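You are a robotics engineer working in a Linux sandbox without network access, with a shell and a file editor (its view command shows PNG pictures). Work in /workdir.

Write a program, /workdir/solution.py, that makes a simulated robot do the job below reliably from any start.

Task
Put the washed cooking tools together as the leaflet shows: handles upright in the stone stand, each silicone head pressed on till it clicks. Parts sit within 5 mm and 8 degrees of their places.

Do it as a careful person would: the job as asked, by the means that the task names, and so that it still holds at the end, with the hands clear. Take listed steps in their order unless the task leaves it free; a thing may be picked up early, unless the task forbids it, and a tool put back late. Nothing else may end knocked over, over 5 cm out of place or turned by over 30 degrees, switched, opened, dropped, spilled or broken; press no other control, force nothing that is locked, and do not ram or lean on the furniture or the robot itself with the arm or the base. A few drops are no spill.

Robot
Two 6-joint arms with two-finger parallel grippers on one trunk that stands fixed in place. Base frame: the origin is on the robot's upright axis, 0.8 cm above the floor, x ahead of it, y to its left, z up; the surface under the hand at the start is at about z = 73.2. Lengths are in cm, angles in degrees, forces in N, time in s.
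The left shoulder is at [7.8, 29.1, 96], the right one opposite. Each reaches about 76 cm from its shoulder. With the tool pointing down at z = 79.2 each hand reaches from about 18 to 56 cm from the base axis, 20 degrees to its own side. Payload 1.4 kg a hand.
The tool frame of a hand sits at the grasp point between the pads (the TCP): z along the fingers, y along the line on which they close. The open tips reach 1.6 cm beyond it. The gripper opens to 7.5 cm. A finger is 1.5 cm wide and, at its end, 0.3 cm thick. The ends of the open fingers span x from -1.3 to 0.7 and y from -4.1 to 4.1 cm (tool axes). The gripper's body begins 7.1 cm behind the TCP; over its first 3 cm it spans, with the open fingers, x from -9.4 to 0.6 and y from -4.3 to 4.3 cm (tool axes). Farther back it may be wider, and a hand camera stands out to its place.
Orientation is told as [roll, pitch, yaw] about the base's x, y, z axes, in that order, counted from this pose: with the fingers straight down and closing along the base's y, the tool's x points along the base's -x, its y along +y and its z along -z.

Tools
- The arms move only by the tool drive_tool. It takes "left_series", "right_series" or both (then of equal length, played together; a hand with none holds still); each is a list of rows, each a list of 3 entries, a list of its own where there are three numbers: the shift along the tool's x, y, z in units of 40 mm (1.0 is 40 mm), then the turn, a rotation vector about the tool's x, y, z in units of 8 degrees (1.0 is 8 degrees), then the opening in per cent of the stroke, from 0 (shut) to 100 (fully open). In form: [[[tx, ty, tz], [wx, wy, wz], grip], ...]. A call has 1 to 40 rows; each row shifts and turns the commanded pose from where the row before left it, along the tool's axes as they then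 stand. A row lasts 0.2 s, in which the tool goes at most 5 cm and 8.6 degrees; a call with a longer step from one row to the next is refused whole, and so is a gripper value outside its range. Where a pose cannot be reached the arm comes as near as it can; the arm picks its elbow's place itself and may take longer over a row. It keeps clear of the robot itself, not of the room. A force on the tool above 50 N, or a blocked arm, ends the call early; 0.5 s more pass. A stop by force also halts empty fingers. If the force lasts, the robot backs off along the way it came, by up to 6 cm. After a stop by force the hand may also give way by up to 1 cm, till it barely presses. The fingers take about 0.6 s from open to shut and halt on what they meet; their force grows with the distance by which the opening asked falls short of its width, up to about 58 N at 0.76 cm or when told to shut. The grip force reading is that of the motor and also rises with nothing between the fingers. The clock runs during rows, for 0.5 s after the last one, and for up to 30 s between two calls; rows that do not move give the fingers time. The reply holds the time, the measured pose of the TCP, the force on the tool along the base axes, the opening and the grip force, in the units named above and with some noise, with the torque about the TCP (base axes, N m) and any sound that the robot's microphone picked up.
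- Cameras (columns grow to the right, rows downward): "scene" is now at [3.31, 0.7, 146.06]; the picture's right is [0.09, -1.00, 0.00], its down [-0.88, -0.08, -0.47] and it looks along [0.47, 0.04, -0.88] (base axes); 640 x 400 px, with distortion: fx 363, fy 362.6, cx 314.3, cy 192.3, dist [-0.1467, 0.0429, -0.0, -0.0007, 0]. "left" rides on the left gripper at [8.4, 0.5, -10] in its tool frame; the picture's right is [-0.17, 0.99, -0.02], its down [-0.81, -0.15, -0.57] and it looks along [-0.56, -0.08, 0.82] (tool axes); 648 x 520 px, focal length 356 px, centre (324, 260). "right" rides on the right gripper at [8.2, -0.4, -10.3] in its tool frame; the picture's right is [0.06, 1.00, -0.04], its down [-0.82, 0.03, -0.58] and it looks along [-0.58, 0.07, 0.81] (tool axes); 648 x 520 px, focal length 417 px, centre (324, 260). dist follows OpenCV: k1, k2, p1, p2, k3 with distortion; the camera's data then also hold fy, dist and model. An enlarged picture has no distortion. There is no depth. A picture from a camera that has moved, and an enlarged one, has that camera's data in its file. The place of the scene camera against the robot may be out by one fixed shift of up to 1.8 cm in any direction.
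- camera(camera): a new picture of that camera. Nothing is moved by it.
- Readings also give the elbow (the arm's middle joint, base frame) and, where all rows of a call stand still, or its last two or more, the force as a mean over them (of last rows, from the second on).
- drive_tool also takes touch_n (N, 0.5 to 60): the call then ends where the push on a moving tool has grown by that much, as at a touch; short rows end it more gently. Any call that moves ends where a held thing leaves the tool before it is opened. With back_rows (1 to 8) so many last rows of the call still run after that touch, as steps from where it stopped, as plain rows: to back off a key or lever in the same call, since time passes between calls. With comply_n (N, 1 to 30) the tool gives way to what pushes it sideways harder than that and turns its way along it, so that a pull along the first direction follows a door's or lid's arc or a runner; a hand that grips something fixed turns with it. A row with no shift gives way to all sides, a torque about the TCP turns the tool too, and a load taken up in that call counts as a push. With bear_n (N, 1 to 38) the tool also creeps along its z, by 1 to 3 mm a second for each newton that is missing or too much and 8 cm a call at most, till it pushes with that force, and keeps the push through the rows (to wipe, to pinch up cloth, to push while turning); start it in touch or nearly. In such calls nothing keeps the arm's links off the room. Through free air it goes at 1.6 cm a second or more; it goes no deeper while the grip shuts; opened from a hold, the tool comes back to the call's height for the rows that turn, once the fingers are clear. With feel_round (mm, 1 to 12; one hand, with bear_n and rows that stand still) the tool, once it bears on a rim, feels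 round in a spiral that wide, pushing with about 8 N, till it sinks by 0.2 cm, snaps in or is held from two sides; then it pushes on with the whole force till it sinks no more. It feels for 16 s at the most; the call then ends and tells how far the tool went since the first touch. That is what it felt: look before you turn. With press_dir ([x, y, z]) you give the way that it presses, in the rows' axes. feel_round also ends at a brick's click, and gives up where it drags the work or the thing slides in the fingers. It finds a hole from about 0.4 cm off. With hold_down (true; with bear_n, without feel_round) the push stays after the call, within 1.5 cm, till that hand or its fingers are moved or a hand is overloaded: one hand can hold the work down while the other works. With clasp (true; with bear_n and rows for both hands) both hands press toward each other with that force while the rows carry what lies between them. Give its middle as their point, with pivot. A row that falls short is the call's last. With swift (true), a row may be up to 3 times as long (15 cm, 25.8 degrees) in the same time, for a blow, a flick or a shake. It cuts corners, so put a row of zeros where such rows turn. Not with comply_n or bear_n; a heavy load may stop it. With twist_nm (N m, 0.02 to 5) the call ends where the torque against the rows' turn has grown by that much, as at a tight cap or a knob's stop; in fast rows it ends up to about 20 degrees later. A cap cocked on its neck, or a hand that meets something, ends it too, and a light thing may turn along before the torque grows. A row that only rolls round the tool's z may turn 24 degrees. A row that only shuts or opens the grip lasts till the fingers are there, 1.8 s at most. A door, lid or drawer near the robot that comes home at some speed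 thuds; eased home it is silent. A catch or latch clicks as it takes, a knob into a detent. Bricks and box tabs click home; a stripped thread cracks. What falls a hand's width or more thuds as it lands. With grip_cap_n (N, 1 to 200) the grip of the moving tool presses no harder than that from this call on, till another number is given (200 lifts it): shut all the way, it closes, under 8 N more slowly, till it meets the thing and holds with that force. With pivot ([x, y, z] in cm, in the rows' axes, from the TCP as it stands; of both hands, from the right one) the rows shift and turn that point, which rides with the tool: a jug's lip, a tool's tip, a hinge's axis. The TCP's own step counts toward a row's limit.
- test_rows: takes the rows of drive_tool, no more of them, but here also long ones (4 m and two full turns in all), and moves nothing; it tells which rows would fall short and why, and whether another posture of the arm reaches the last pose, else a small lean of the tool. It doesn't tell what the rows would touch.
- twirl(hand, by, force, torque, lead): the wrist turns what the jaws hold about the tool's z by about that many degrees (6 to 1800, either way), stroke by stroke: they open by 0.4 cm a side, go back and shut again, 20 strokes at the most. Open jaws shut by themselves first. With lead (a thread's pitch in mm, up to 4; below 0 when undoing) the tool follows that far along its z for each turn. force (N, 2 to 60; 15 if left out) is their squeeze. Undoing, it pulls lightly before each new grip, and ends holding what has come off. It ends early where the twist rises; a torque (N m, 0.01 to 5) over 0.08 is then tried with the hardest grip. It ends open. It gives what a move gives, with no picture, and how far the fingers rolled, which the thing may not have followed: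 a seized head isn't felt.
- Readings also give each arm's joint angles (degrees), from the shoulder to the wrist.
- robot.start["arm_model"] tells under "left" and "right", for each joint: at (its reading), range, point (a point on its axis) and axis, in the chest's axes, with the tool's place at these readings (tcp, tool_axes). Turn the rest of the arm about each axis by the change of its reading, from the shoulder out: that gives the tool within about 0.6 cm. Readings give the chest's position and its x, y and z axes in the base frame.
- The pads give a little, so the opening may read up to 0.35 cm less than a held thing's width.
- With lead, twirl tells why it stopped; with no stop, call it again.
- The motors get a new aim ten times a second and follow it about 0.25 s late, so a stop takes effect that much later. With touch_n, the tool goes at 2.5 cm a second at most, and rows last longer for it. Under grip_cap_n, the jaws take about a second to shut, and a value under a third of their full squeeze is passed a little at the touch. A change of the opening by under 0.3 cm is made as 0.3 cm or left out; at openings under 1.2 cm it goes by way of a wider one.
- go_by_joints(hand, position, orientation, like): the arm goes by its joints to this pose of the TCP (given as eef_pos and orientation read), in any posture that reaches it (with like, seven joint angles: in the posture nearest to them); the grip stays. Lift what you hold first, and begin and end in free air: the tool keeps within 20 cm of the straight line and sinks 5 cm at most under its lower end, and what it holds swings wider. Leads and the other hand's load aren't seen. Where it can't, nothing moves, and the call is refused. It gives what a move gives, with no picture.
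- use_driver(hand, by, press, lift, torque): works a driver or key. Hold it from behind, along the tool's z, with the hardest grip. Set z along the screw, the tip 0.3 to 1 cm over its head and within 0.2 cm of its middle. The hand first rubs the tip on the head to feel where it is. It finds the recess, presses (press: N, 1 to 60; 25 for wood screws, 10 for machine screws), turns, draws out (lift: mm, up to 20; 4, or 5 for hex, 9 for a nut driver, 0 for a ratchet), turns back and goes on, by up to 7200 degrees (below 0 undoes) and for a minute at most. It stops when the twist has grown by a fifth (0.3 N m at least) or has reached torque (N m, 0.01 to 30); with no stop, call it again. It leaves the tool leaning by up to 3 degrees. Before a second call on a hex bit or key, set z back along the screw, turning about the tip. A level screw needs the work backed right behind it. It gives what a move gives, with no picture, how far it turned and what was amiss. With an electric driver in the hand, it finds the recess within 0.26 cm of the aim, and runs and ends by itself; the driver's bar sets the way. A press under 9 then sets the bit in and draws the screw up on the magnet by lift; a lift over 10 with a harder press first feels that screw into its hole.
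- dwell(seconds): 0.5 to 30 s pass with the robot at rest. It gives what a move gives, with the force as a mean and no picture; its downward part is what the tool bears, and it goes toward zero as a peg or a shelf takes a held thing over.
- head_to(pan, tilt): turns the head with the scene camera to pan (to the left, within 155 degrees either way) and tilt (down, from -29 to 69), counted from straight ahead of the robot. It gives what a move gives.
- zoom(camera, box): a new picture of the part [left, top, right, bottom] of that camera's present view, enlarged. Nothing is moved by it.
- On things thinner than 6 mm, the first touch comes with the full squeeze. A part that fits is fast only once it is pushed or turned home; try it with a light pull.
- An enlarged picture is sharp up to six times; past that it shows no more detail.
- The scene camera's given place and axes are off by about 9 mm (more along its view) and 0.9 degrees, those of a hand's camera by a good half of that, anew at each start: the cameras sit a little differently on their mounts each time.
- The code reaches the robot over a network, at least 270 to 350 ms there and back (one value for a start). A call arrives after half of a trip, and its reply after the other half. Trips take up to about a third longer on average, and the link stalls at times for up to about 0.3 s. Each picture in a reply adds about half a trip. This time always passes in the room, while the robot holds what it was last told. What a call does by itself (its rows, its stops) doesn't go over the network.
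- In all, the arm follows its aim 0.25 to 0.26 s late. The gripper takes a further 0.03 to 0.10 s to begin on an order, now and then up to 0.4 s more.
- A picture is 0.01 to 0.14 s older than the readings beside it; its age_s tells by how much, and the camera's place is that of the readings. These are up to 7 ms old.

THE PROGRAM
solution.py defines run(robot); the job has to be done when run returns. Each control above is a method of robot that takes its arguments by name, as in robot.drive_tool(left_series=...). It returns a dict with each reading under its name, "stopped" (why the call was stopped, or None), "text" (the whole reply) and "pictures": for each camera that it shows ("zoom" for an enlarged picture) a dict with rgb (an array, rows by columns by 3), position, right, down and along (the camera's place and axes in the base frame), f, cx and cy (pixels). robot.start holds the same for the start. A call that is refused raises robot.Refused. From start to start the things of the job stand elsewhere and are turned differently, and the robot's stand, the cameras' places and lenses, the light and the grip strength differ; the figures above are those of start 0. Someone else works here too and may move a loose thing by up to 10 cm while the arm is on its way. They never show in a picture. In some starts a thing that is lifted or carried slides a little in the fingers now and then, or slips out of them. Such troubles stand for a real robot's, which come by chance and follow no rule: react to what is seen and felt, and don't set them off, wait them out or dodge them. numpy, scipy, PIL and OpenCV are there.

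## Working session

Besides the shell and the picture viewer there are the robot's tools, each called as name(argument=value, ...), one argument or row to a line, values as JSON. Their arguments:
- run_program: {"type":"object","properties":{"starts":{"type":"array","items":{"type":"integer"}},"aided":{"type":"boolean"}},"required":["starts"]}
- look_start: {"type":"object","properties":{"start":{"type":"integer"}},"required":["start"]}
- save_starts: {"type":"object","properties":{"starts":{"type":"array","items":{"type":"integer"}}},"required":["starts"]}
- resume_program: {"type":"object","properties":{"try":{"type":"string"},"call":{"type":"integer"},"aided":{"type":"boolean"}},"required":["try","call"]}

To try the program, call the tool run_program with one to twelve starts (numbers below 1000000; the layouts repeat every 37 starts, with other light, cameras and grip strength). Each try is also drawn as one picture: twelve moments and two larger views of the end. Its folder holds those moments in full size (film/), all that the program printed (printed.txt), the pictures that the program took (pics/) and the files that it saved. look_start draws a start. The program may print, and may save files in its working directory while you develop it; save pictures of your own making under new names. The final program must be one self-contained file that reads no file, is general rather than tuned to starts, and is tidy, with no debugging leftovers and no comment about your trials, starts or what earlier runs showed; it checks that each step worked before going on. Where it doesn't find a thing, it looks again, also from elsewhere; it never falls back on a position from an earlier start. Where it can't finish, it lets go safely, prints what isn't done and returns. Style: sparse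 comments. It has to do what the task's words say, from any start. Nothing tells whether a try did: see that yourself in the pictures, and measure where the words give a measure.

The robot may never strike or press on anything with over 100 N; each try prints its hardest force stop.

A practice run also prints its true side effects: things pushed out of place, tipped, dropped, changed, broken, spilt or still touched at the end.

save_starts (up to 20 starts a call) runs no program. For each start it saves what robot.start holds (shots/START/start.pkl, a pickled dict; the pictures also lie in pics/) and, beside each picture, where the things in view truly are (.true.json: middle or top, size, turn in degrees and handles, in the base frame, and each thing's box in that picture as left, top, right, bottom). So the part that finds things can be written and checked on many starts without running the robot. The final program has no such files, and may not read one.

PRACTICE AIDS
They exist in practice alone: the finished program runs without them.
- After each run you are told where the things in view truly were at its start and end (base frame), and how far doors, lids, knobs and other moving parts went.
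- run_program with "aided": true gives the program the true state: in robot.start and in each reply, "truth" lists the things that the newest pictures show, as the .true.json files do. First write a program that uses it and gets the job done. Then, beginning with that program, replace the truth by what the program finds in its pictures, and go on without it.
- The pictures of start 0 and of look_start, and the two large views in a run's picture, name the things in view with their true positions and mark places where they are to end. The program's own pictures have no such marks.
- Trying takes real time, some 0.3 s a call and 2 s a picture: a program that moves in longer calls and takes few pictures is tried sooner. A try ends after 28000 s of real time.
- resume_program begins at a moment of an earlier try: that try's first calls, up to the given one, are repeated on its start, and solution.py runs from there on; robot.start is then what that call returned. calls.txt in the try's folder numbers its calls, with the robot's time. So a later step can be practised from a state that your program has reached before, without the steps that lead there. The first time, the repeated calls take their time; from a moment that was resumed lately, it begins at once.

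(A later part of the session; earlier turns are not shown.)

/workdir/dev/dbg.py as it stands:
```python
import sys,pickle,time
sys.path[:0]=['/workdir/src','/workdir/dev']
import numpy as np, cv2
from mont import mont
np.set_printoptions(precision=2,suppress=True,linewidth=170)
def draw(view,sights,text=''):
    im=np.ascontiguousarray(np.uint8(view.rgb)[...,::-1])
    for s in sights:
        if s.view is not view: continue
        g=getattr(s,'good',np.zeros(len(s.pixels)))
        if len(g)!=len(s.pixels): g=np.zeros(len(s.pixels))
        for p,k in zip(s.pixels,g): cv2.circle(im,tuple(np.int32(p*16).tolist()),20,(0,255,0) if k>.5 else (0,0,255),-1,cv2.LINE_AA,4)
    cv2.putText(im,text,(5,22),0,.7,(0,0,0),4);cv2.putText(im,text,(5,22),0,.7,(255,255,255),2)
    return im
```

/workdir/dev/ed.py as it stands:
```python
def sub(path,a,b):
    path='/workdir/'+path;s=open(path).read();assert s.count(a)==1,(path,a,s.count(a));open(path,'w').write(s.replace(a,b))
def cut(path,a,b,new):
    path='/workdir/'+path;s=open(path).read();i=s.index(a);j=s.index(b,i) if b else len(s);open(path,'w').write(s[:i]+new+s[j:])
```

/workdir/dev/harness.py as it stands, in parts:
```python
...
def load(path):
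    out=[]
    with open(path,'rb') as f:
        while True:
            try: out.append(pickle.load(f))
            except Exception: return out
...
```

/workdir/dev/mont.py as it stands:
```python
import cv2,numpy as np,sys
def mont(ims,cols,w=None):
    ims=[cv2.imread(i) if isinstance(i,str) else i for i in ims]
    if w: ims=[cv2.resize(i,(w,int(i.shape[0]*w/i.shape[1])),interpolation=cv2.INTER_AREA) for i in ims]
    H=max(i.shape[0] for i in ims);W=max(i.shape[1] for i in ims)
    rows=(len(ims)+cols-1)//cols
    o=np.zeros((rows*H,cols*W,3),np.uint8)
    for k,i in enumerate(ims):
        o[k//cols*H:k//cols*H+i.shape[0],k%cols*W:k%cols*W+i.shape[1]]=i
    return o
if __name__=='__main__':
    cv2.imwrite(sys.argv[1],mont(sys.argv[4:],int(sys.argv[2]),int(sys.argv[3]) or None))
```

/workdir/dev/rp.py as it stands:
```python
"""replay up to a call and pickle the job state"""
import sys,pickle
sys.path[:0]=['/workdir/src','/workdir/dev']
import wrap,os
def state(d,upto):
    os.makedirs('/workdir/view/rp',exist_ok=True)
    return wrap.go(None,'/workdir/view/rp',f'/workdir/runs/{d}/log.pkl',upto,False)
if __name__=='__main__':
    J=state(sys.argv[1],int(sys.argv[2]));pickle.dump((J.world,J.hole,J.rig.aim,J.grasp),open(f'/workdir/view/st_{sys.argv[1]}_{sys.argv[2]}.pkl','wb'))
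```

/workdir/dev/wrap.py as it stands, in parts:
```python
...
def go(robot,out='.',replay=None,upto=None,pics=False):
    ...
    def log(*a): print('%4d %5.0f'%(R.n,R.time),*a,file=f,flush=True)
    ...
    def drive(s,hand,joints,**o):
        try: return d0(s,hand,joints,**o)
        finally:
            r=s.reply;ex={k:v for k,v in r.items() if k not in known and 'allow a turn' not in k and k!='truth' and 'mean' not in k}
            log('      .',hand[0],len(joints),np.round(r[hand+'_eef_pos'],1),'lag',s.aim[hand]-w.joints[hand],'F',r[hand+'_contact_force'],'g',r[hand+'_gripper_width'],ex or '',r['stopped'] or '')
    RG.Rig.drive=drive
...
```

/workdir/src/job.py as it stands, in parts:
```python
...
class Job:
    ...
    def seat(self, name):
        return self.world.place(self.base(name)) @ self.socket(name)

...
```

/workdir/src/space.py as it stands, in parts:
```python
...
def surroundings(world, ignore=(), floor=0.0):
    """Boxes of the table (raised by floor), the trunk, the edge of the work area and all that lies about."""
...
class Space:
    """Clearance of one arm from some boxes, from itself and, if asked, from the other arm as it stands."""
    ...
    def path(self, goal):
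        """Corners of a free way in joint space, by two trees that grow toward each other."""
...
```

View /workdir/view/m.jpg

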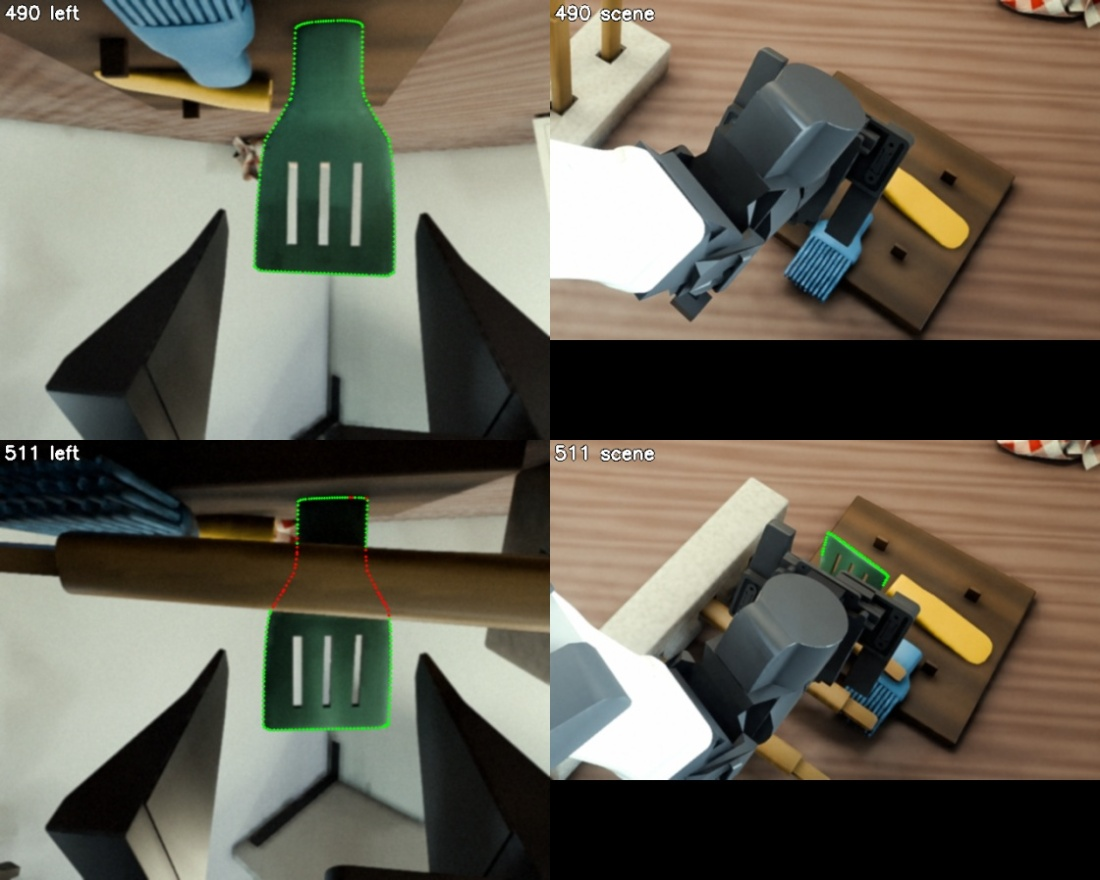

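```bash
cd /workdir && awk '($1>=521 && $1<=545)' runs/016_start1/trace.txt | cut -c1-170 | head -60; grep -n TROUBLE runs/016_start3/trace.txt | head -3; awk '($1>=476 && $1<=500)' runs/016_start3/trace.txt | cut -c1-150
```

```text
 521   776    fit stand s31:1.00 r60:0.92 S7
 521   776    fit handle 2 s40:0.96 r70:1.00 S7
 521   776    fit green l141:0.71 s121:0.97 r161:0.99 S31
 521   776   MISS green [-0.01  0.01  0.11] [ 0.3 -0.1 -0.4] doubt 0.031
 521   776 PICK yellow
 522   782       . l 16 [ 31.1  42.1 100.1] lag [ 0.21 -0.34  0.61 -0.29  0.17  0.48] F [3.5, 1.7, 1.7] g 2.84  
 523   787       . r 19 [ 30.9 -42.  100. ] lag [-0.09  0.09 -0.14 -0.03 -0.27  0.39] F [1.1, 0.3, -2.0] g 7.49  
 524   787    fit stand s57:0.97 S1
 524   787    fit blue s86:0.97 S1
 524   787    fit yellow s75:0.99 S1
 525   789       . r 2 [ 31.  -42.1 100.1] lag [ 0.03 -0.06  0.22 -0.24 -0.2   0.31] F [-2.1, 1.3, -2.6] g 4.19  
 525   789 TAKE right yellow w1.1/60u
 526   793       . r 13 [ 57.9 -28.6  82.1] lag [-0.02  0.92 -0.98  0.07 -0.1  -0.54] F [-3.7, 0.6, 0.4] g 4.19  
 528   793    fit yellow r170:0.00 s99:0.00 S0
 528   793    fit yellow r170:0.00 s101:0.01 S1
 528   793    fit yellow r170:0.00 s99:0.01 S1
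 528   793 TROUBLE not where it was: yellow
 528   793 WITHDRAW
 528   793 FIND_PARTS ['yellow']
 529   798       . r 13 [ 31.1 -42.1 100.2] lag [ 0.04 -0.36  0.7  -0.36  0.18  0.51] F [2.1, -1.1, 1.2] g 4.19  
 535   807       . r 12 [ 52.9 -30.4  93.1] lag [-0.06  0.43  0.01 -0.58 -0.17 -0.12] F [-3.5, 0.8, 1.0] g 7.49  
 537   814       . r 28 [ 56.1 -37.6  93. ] lag [ 0.14  0.15  0.04 -0.23  0.46 -0.35] F [-4.5, 0.5, -1.1] g 7.49  
 539   819       . r 15 [ 51.7 -34.4  92.9] lag [-0.02 -0.03  0.47 -0.4   0.05  0.28] F [-6.1, 1.5, -1.6] g 7.49  
 540   819    fit yellow s24:1.00 s63:0.98 r93:0.99 r103:0.99 r88:0.99 S5
 540   819 PICK yellow
 541   823       . r 9 [ 30.9 -42.1 100. ] lag [ 0.19 -0.16  0.19 -0.24  0.05  0.47] F [0.8, 0.7, -0.4] g 7.49  
 542   823    fit blue s88:0.96 S0
 542   823    fit yellow s73:0.98 S1
 542   823 TROUBLE no way to take yellow to its seat
 542   823 WITHDRAW
 542   823 PICK yellow
 543   823    fit blue s88:0.99 S0
 543   823    fit yellow s74:0.97 S0
 543   823 TROUBLE no way to take yellow to its seat
 543   823 WITHDRAW
 543   823 PICK yellow
 544   823    fit blue s88:0.97 S0
 544   823    fit yellow s73:0.97 S0
 544   823 TROUBLE no way to take yellow to its seat
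 544   823 WITHDRAW
 544   823 PICK yellow
 545   823    fit blue s90:0.97 S0
 545   823    fit yellow s72:0.99 S0
 545   823 TROUBLE no way to take yellow to its seat
 545   823 WITHDRAW
 545   823 PICK yellow
273: 223   360 TROUBLE not where it was: handle 4
738: 601   852 TROUBLE no way to take blue to its seat
743: 602   852 TROUBLE no way to take blue to its seat
 476   687    fit green l127:0.97 S0
 476   687   MISS green [-0.03 -0.06  1.53] [-0.3  0.3  0.1] doubt 0.175
 477   689       . r 1 [41.1  5.6 98.2] lag [ 0.16  0.28 -0.05  1.12 -0.24 -0.06] F [3.5, 3.0, 5.2] g 0.72  
 478   690       . r 1 [41.   5.6 98.2] lag [ 0.14  0.09  0.7   0.63 -0.34 -0.01] F [-0.6, -2.3, 0.8] g 0.72  
 479   691       . r 1 [41.1  5.7 97.9] lag [ 0.12  0.32  0.09  1.55 -0.4  -0.03] F [3.5, 4.1, 5.3] g 0.72  
 480   692       . r 1 [41.1  5.6 97.8] lag [ 0.15  0.35  0.23  1.69 -0.5   0.07] F [3.2, 3.6, 7.5] g 0.72  
 482   692    fit green r32:1.00 l125:0.97 S8
 482   692   MISS green [0.28 0.2  0.89] [-0.   0.1  0.1] doubt 0.174
 483   694       . r 1 [41.2  5.6 97.8] lag [ 0.21  0.12  0.94  1.56 -0.55 -0.01] F [2.0, 2.5, 7.1] g 0.72  
 484   695       . r 1 [41.1  5.8 97.7] lag [ 0.1   0.57  0.26  2.8  -0.56 -0.05] F [3.6, 3.5, 9.4] g 0.72  
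 485   696       . r 1 [41.1  5.7 97.6] lag [ 0.04  0.55  0.48  3.22 -0.7  -0.08] F [2.6, 3.1, 10.7] g 0.72  
 486   698       . r 1 [41.1  5.6 97.6] lag [ 0.13  0.79  0.29  3.85 -0.63 -0.07] F [2.3, 2.4, 11.4] g 0.72  
 488   698    fit green r25:1.00 l125:0.98 S4
 488   698   MISS green [0.21 0.13 0.67] [-0.9  1.3 -0.6] doubt 0.177
 489   700       . r 1 [41.   5.5 97.3] lag [ 0.07  0.8   0.23  4.21 -0.78 -0.15] F [2.6, 2.9, 10.6] g 0.72  
 490   701       . r 1 [41.   5.4 97.2] lag [ 0.22  0.91  0.14  4.38 -0.6  -0.06] F [-2.6, -2.8, 7.8] g 0.72  
 491   702       . r 1 [40.9  5.4 97. ] lag [ 0.25  1.2  -0.4   5.05 -0.45 -0.01] F [1.8, 1.5, 10.3] g 0.72  
 492   703       . r 1 [41.   5.5 96.9] lag [ 0.25  0.88  0.56  4.52 -0.4   0.01] F [0.1, 0.9, 10.4] g 0.72  
 494   703    fit green l122:0.99 S1
 494   703   MISS green [0.29 0.03 0.19] [-0.8  0.1 -0. ] doubt 0.190
 494   703 LET_GO green
 495   706       . r 6 [41.2  5.5 97.1] lag [ 0.24 -0.05  0.06 -0.17  0.21 -0.07] F [-1.2, -0.4, -1.5] g 0.72  
 496   707       . r 2 [41.2  5.6 97.2] lag [ 0.18 -0.14  0.33 -0.35  0.19 -0.13] F [1.6, 2.7, 1.1] g 2.62  
 497   710       . r 8 [ 38.3   4.  102.5] lag [ 0.25 -0.15 -0.27  0.35  0.46  0.45] F [0.8, 0.4, -2.0] g 2.62  
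 500   710    fit stand r51:1.00 s34:1.00 l86:0.99 S14
 500   710    fit handle 2 s37:0.98 l60:1.00 S14
 500   710    fit green r59:0.98 s62:0.97 l168:1.00 S4
 500   710   MISS green [-0.01  0.01  0.21] [-0.6  0.2  0.2] doubt 0.028
 500   710 PICK yellow
```

View /workdir/runs/016_start1/film.png

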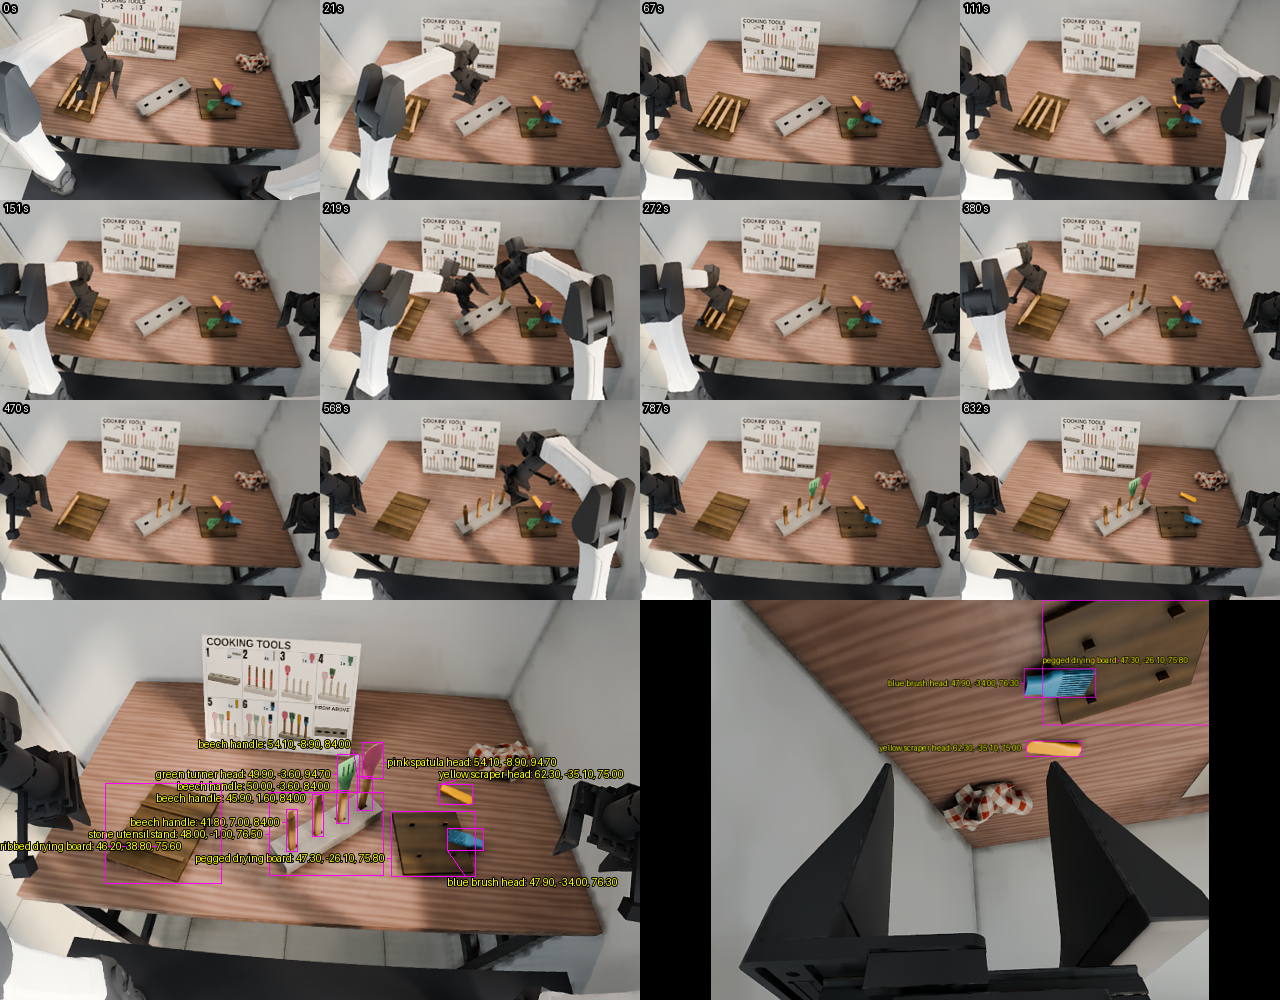

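```bash
cd /workdir && export OMP_NUM_THREADS=1; python - <<'E'
import sys;sys.path.insert(0,'dev')
from ed import *
sub('dev/wrap.py',"""        try: return d0(s,hand,joints,**o)
""","""        gp=Space(w,hand,surroundings(w)).gap(np.array(joints)) if len(joints)>9 else None
        try: return d0(s,hand,joints,**o)
""")
sub('dev/wrap.py',"""'g',r[hand+'_gripper_width'],ex or ''""","""'g',r[hand+'_gripper_width'],'' if gp is None else 'GAP %.1f %.1f@%d %.1f'%(gp[0],gp.min(),gp.argmin(),gp[-1]),ex or ''""")
sub('dev/rp.py',"""    os.makedirs('/workdir/view/rp',exist_ok=True)
    return wrap.go(None,'/workdir/view/rp',""","""    os.makedirs('/workdir/view/rp_'+d,exist_ok=True)
    return wrap.go(None,'/workdir/view/rp_'+d,""")
E
(python dev/rp.py 016_start0 535; python dev/rp.py 016_start1 541) >/dev/null & (python dev/rp.py 016_start3 600; python dev/rp.py 016_start4 503) >/dev/null; wait
for s in 0 1 3 4; do echo == $s; grep GAP view/rp_016_start$s/trace.txt | sed 's/lag.*GAP/GAP/' | awk '{split($(NF-1),a,"@"); if (a[1]<1.2 && a[2]>0) print}' | cut -c1-100; done; grep -il 'click\|sound\|heard' runs/016*/calls.txt; python - <<'E'
import sys;sys.path[:0]=['dev']
from harness import load
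import collections,re
c=collections.Counter()
for s in (0,1,3,4):
    for n,k,r in load(f'runs/016_start{s}/log.pkl'):
        for l in r.get('text','').split('\n'): c[re.sub(r'[-\d.]+','#',l.split(':')[0])[:70]]+=1
print(c)
E
```

```text
== 0
 149   262       . l 26 [ 37.9 -12.3  81.5] GAP 5.8 0.8@14 5.1  
 265   418       . l 20 [ 31.1  42.1 100. ] GAP 4.9 -0.3@6 6.1  
 290   466       . l 22 [30.9 42.  99.7] GAP 3.0 -0.6@2 6.1  
 522   831       . l 13 [54.4 25.4 95.8] GAP 1.0 -1.0@11 -0.9  
== 1
 516   772       . l 11 [50.  -4.  95.8] GAP -0.7 -1.0@8 -0.9  
== 3
 225   366       . r 17 [ 31. -42. 100.] GAP 6.4 0.4@8 6.2  
 356   548       . r 12 [ 50.2 -19.   86.5] GAP 6.2 1.0@10 1.1  
 434   640       . r 14 [ 37.1 -16.3  86.8] GAP 6.2 1.1@12 1.2  
 593   838       . l 10 [47.3  9.3 92.6] GAP 0.4 -1.0@8 -0.9  
== 4
 474   710       . r 11 [39.5 15.  98. ] GAP 4.6 -1.0@10 -1.0  
Counter({'time_s': 1371, 'left_eef_pos': 1371, 'left_orientation': 1371, 'left_contact_force': 1371, 'left_moment': 1371, 'left_gripper_width': 1371, 'left_gripper_force': 1371, 'left_joint angles': 1371, 'left_elbow': 1371, 'right_eef_pos': 1371, 'right_orientation': 1371, 'right_contact_force': 1371, 'right_moment': 1371, 'right_gripper_width': 1371, 'right_gripper_force': 1371, 'right_joint angles': 1371, 'right_elbow': 1371, 'chest position': 1371, 'chest axes': 1371, 'head pan, tilt': 1371, "right joints allow a turn about the tool's z of": 702, "left joints allow a turn about the tool's z of": 649, '# times; it has an f, cx and cy of its own': 632, 'taken': 417, 'left_mean force': 211, 'right_mean force': 211, 'hardest press of base, trunk or arm so far': 134, 'stops so far': 36, 'heard': 8, 'stopped in row # (left hand)': 5, 'the left wrist leant on something, up to # N': 3, 'the left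 forearm leant on something, up to # N': 2, 'right hand out of reach, approached as far as the arm can': 1, 'stopped in row # (right hand)': 1})
```

```bash
cd /workdir && export OMP_NUM_THREADS=1; python - <<'E'
import sys;sys.path[:0]=['dev']
from harness import load
for s in (0,1,3,4):
    for i,(n,k,r) in enumerate(load(f'runs/016_start{s}/log.pkl')):
        for l in r.get('text','').split('\n'):
            if l.startswith('heard') or 'leant' in l: print(s,i,l,r.get('heard'))
E
awk '($1>=264 && $1<=296)' view/rp_016_start0/trace.txt | sed 's/lag.*F/F/' | cut -c1-120 | grep 'GAP\|stand'; awk '($1>=217 && $1<=226)' view/rp_016_start3/trace.txt | sed 's/lag.*F/F/' | cut -c1-120
```

```text
0 519 heard: snap snap
0 540 the left wrist leant on something, up to 11 N None
0 557 the left forearm leant on something, up to 29 N None
0 560 the left wrist leant on something, up to 24 N None
0 561 the left wrist leant on something, up to 18 N thud
0 561 heard: thud thud
1 424 heard: snap snap
1 512 heard: snap snap
3 421 heard: snap snap
3 590 heard: snap snap
4 468 heard: snap snap
4 502 the left forearm leant on something, up to 32 N thud, thud, thud
4 502 heard: thud, thud, thud thud, thud, thud
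 264   410    fit stand s82:0.98 r107:0.75 S1
 265   418       . l 20 [ 31.1  42.1 100. ] F [-2.2, -1.8, -2.6] g 3.54 GAP 4.9 -0.3@6 6.1  
 266   421       . r 12 [ 31.1 -42.  100. ] F [0.3, 1.0, -1.3] g 7.49 GAP 6.2 3.0@3 6.0  
 269   426       . l 10 [47.8 36.2 83.4] F [-7.8, -0.9, -0.6] g 3.54 GAP 6.1 5.5@9 5.5  
 282   439    fit stand s89:0.43 S11
 282   439    fit stand s108:0.54 S11
 282   439    fit stand s104:0.50 S2
 283   450       . l 37 [47.2 -9.9 91.3] F [-0.1, 0.6, 3.0] g 1.82 GAP 5.9 2.1@8 2.6  
 284   454       . r 15 [ 41.3 -23.3  87.6] F [0.0, -1.0, 1.6] g 7.49 GAP 6.1 2.6@11 3.6  
 287   454    fit stand s39:0.93 r67:0.28 S2
 287   454    fit stand s39:0.93 r67:0.28 S2
 287   454    fit stand s34:0.92 r69:0.25 S2
 287   454 TROUBLE not where it was: stand
 289   461       . r 15 [ 31.1 -42.   99.9] F [-0.4, 0.4, -1.9] g 7.49 GAP 3.7 2.6@2 6.0  
 290   466       . l 22 [30.9 42.  99.7] F [1.6, 0.2, -1.7] g 1.82 GAP 3.0 -0.6@2 6.1  
 295   468    fit stand s97:1.00 s66:1.00 S1
 296   475       . l 17 [39.4 11.4 98. ] F [2.7, 1.0, 0.5] g 1.82 GAP 6.2 6.2@0 8.2  
 217   352       . l 2 [36.5 10.4 86.7] F [3.9, -1.4, -1.4] g 3.5   
 218   354       . l 8 [35.1 12.6 92.6] F [0.5, -1.1, -1.3] g 3.5   
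 221   354    fit handle 2 r106:0.91 s96:1.00 l118:0.99 S9
 221   354   HOLD [ 0.04  0.03 -0.04] [-0.4  0.1 -1.2]
 221   354 PASS_ON handle 2
 221   354 ENTER handle 2
 222   360       . l 14 [ 31.   42.  100.1] F [1.8, 0.7, 0.6] g 3.5 GAP 5.7 5.7@0 6.0  
 223   360    fit stand s118:0.99 S1
 223   360    fit handle 4 s96:0.07 S0
 223   360    fit handle 4 s90:0.06 S0
 223   360    fit handle 4 s96:0.51 S21
 223   360    fit green s77:1.00 S1
 223   360    fit yellow s33:1.00 S2
 223   360    fit board s49:0.98 S2
 223   360 TROUBLE not where it was: handle 4
 223   360 WITHDRAW
 224   362       . r 2 [41.8  0.5 89.1] F [0.0, -0.2, 0.2] g 1.1   
 224   362 FIND_PARTS ['handle 4']
 225   366       . r 17 [ 31. -42. 100.] F [1.4, -0.1, -1.5] g 1.1 GAP 6.4 0.4@8 6.2  
```

```bash
cd /workdir
python dev/mont.py view/m.jpg 2 700 $(ls runs/016_start3/fits/01[5-9]*handle4.jpg | tail -1) runs/016_start3/fits/0223_handle4.jpg; grep 'TAKE\|GRIP' runs/016_start3/trace.txt | awk '$1>150 && $1<300'
```

```text
 188   312 TAKE left handle 2 w3.3/90d
 198   324 GRIP width 1.91 read 1.82 force 59
 203   334 TAKE right handle 2 t14.6/30d
 216   350 GRIP width 1.21 read 1.10 force 60
 272   432 TAKE left handle 4 w9.3/90d
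 284   446 GRIP width 1.91 read 1.79 force 59
 289   458 TAKE right handle 4 t14.6/15d
```

View /workdir/view/m.jpg

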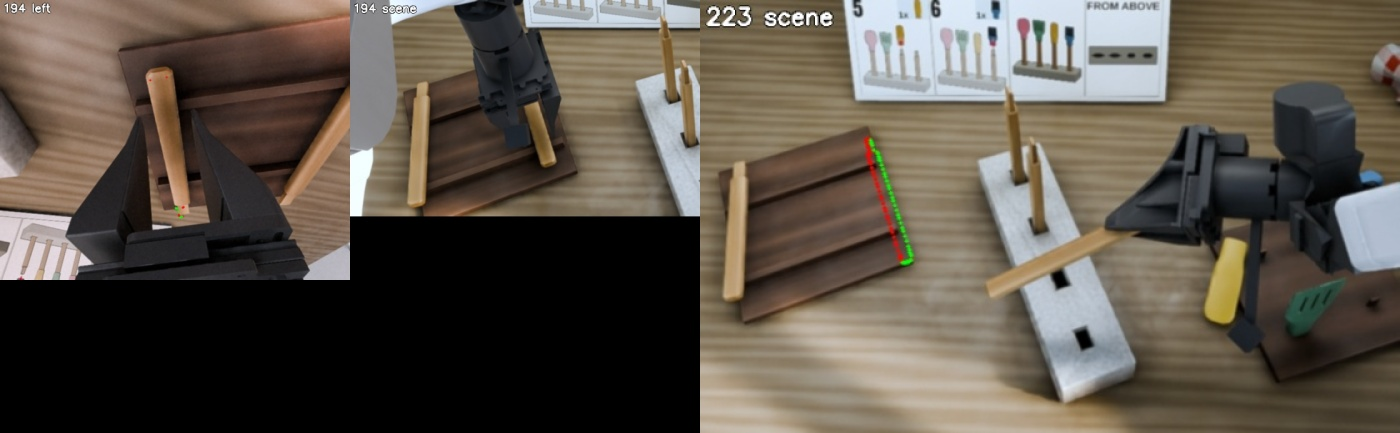

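```bash
cd /workdir && ls runs/016_start0/fits | awk '$0>"0263" && $0<"0296"' | tr '\n' ' '; python dev/mont.py view/m.jpg 2 600 runs/016_start0/fits/0267_handle1.jpg $(ls runs/016_start0/fits/020*_handle3.jpg | head -1) runs/016_start0/fits/0282_stand.jpg runs/016_start0/fits/0223_stand.jpg
```

```text
0264_handle3.jpg 0264_stand.jpg 0267_handle1.jpg 0271_handle1.jpg 0275_handle1.jpg 0281_handle1.jpg 0282_blue.jpg 0282_board.jpg 0282_green.jpg 0282_leaflet.jpg 0282_stand.jpg 0287_handle1.jpg 0287_stand.jpg 0295_stand.jpg 
```

View /workdir/view/m.jpg

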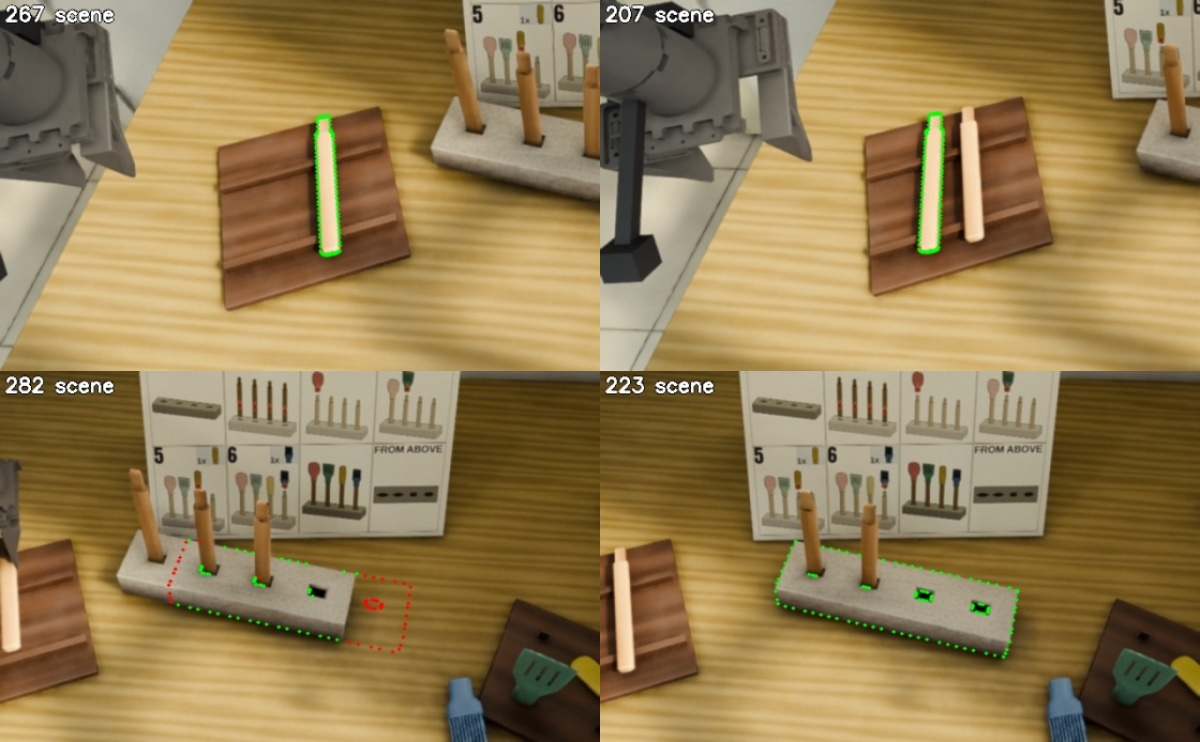

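```bash
cd /workdir && export OMP_NUM_THREADS=1; python - <<'E'
import sys;sys.path[:0]=['dev']
from harness import load
L=load('runs/016_start0/log.pkl')
for i in (431,449,450,451,452,456):
    r=L[i][2];print(i,r['right_joint angles'],r['left_joint angles'],[ (k,v) for k,v in r.items() if 'reach' in k])
print([j['range'] for j in L[0][2]['arm_model']['right']['joints']] if 'joints' in L[0][2]['arm_model']['right'] else L[0][2]['arm_model']['right'].keys())
E
awk '($1>=429 && $1<=434)' runs/016_start0/trace.txt | cut -c1-150; grep -h 'heard' runs/016_start*/trace.txt | cut -c1-170
```

```text
431 [16.6, -1.5, 0.0, 120.1, 31.8, 70.0, -3.7] [-26.1, -7.7, 0.0, 107.3, 60.2, 87.8, -6.1] []
449 [41.4, 18.3, 0.0, 111.2, 2.1, 71.8, 45.3] [23.4, 4.6, 0.0, 122.8, 23.5, 53.0, -69.8] []
450 [41.6, 18.3, 0.0, 111.2, 2.0, 71.8, 42.6] [23.4, 4.7, 0.0, 122.7, 24.7, 53.1, -69.9] []
451 [41.5, 18.3, 0.0, 111.1, 1.9, 71.6, 42.0] [23.5, 4.6, 0.0, 122.8, 24.1, 53.3, -69.8] [('right hand out of reach, approached as far as the arm can', "row 1 (row 1: the arm can't take that pose from this posture; short by 0.0 cm and 3.0 degrees)")]
452 [38.0, 6.3, 0.0, 115.2, 11.2, 69.0, 36.2] [23.5, 4.6, 0.0, 122.8, 24.1, 53.3, -69.8] []
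456 [-24.2, -5.7, 0.0, 103.5, 59.8, 87.9, -6.0] [23.5, 4.6, 0.0, 122.8, 24.1, 53.3, -69.8] []
dict_keys(['at', 'range', 'point', 'axis', 'slides', 'tcp', 'tool_axes'])
 429   690       . l 8 [34.3 -8.6 93.6] lag [-0.2   0.22 -0.4   0.28 -0.34 -0.34] F [2.0, -4.1, -2.4] g 7.44  
 429   690 TROUBLE the grip on pink did not take
 429   690 WITHDRAW
 430   691       . r 2 [ 36.4 -15.3  93.6] lag [-0.01 -0.2  -0.11  0.05 -0.37 -0.25] F [1.4, 0.2, -1.6] g 0.31  
 430   691 PASS_ON pink
 431   696       . l 19 [31.  42.1 99.9] lag [ 0.22  0.1  -0.36  0.54  0.24  0.57] F [1.7, 0.9, 0.7] g 7.44  
 432   698       . r 9 [36.3  7.6 93. ] lag [-0.31  0.6  -0.65 -0.68 -0.18  0.26] F [-3.6, -2.4, -0.2] g 0.31  
 433   700       . l 2 [31.  42.1 99.9] lag [ 0.22  0.01 -0.27  0.43  0.23  0.57] F [0.6, 1.2, 0.4] g 7.44  
 433   700 TAKE left pink w5.9/90d
 434   704       . l 19 [35.8 14.2 95. ] lag [ 0.2   0.62 -0.59 -0.45 -0.15  0.16] F [-3.0, 0.9, -1.7] g 7.44  
 519   826       . l 2 [54.1 25.3 94.3] lag [ 0.16  1.09  0.56 18.88  0.39  0.13] F [0.9, -0.3, 18.3] g 5.8 {'heard': 'snap'} 
 561   926       . l 27 [ 31.  42. 100.] lag [-0.04  0.21 -0.27  0.35  0.15  0.05] F [3.2, 1.0, 2.4] g 2.0 {'the left wrist leant on something, up to 18 N': '', 'heard': 
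 424   650       . r 1 [53.4 -9.3 95.6] lag [ 0.1   1.46  1.1   6.83  1.13 -0.02] F [0.6, 0.2, 18.3] g 5.21 {'heard': 'snap'} 
 512   766       . l 1 [49.3 -3.3 94.8] lag [ 0.15  1.77  0.91 12.92  2.1   0.05] F [-1.3, 1.0, 18.7] g 0.92 {'heard': 'snap'} 
 421   616       . r 1 [34.3  2.2 96.7] lag [ 0.09  1.06  1.01  5.23 -1.22  0.25] F [0.9, 1.3, 16.7] g 0.84 {'heard': 'snap'} 
 590   834       . l 1 [47.   9.6 92. ] lag [-0.07  1.21  0.78 11.18  3.41  0.21] F [-0.2, 1.0, 15.6] g 2.93 {'heard': 'snap'} 
 468   702       . r 1 [38.7 14.4 97. ] lag [ 0.15  1.92  1.41 12.85 -0.5   0.7 ] F [-0.6, -1.5, 18.5] g 5.88 {'heard': 'snap'} 
 502   767       . l 22 [ 39.5 -13.8  85. ] lag [ 0.17  0.51 -0.07 -0.94  0.35 -0.16] F [-0.1, -0.8, 2.0] g 7.44 {'the left forearm leant on something, up to 32 N': '', '
```

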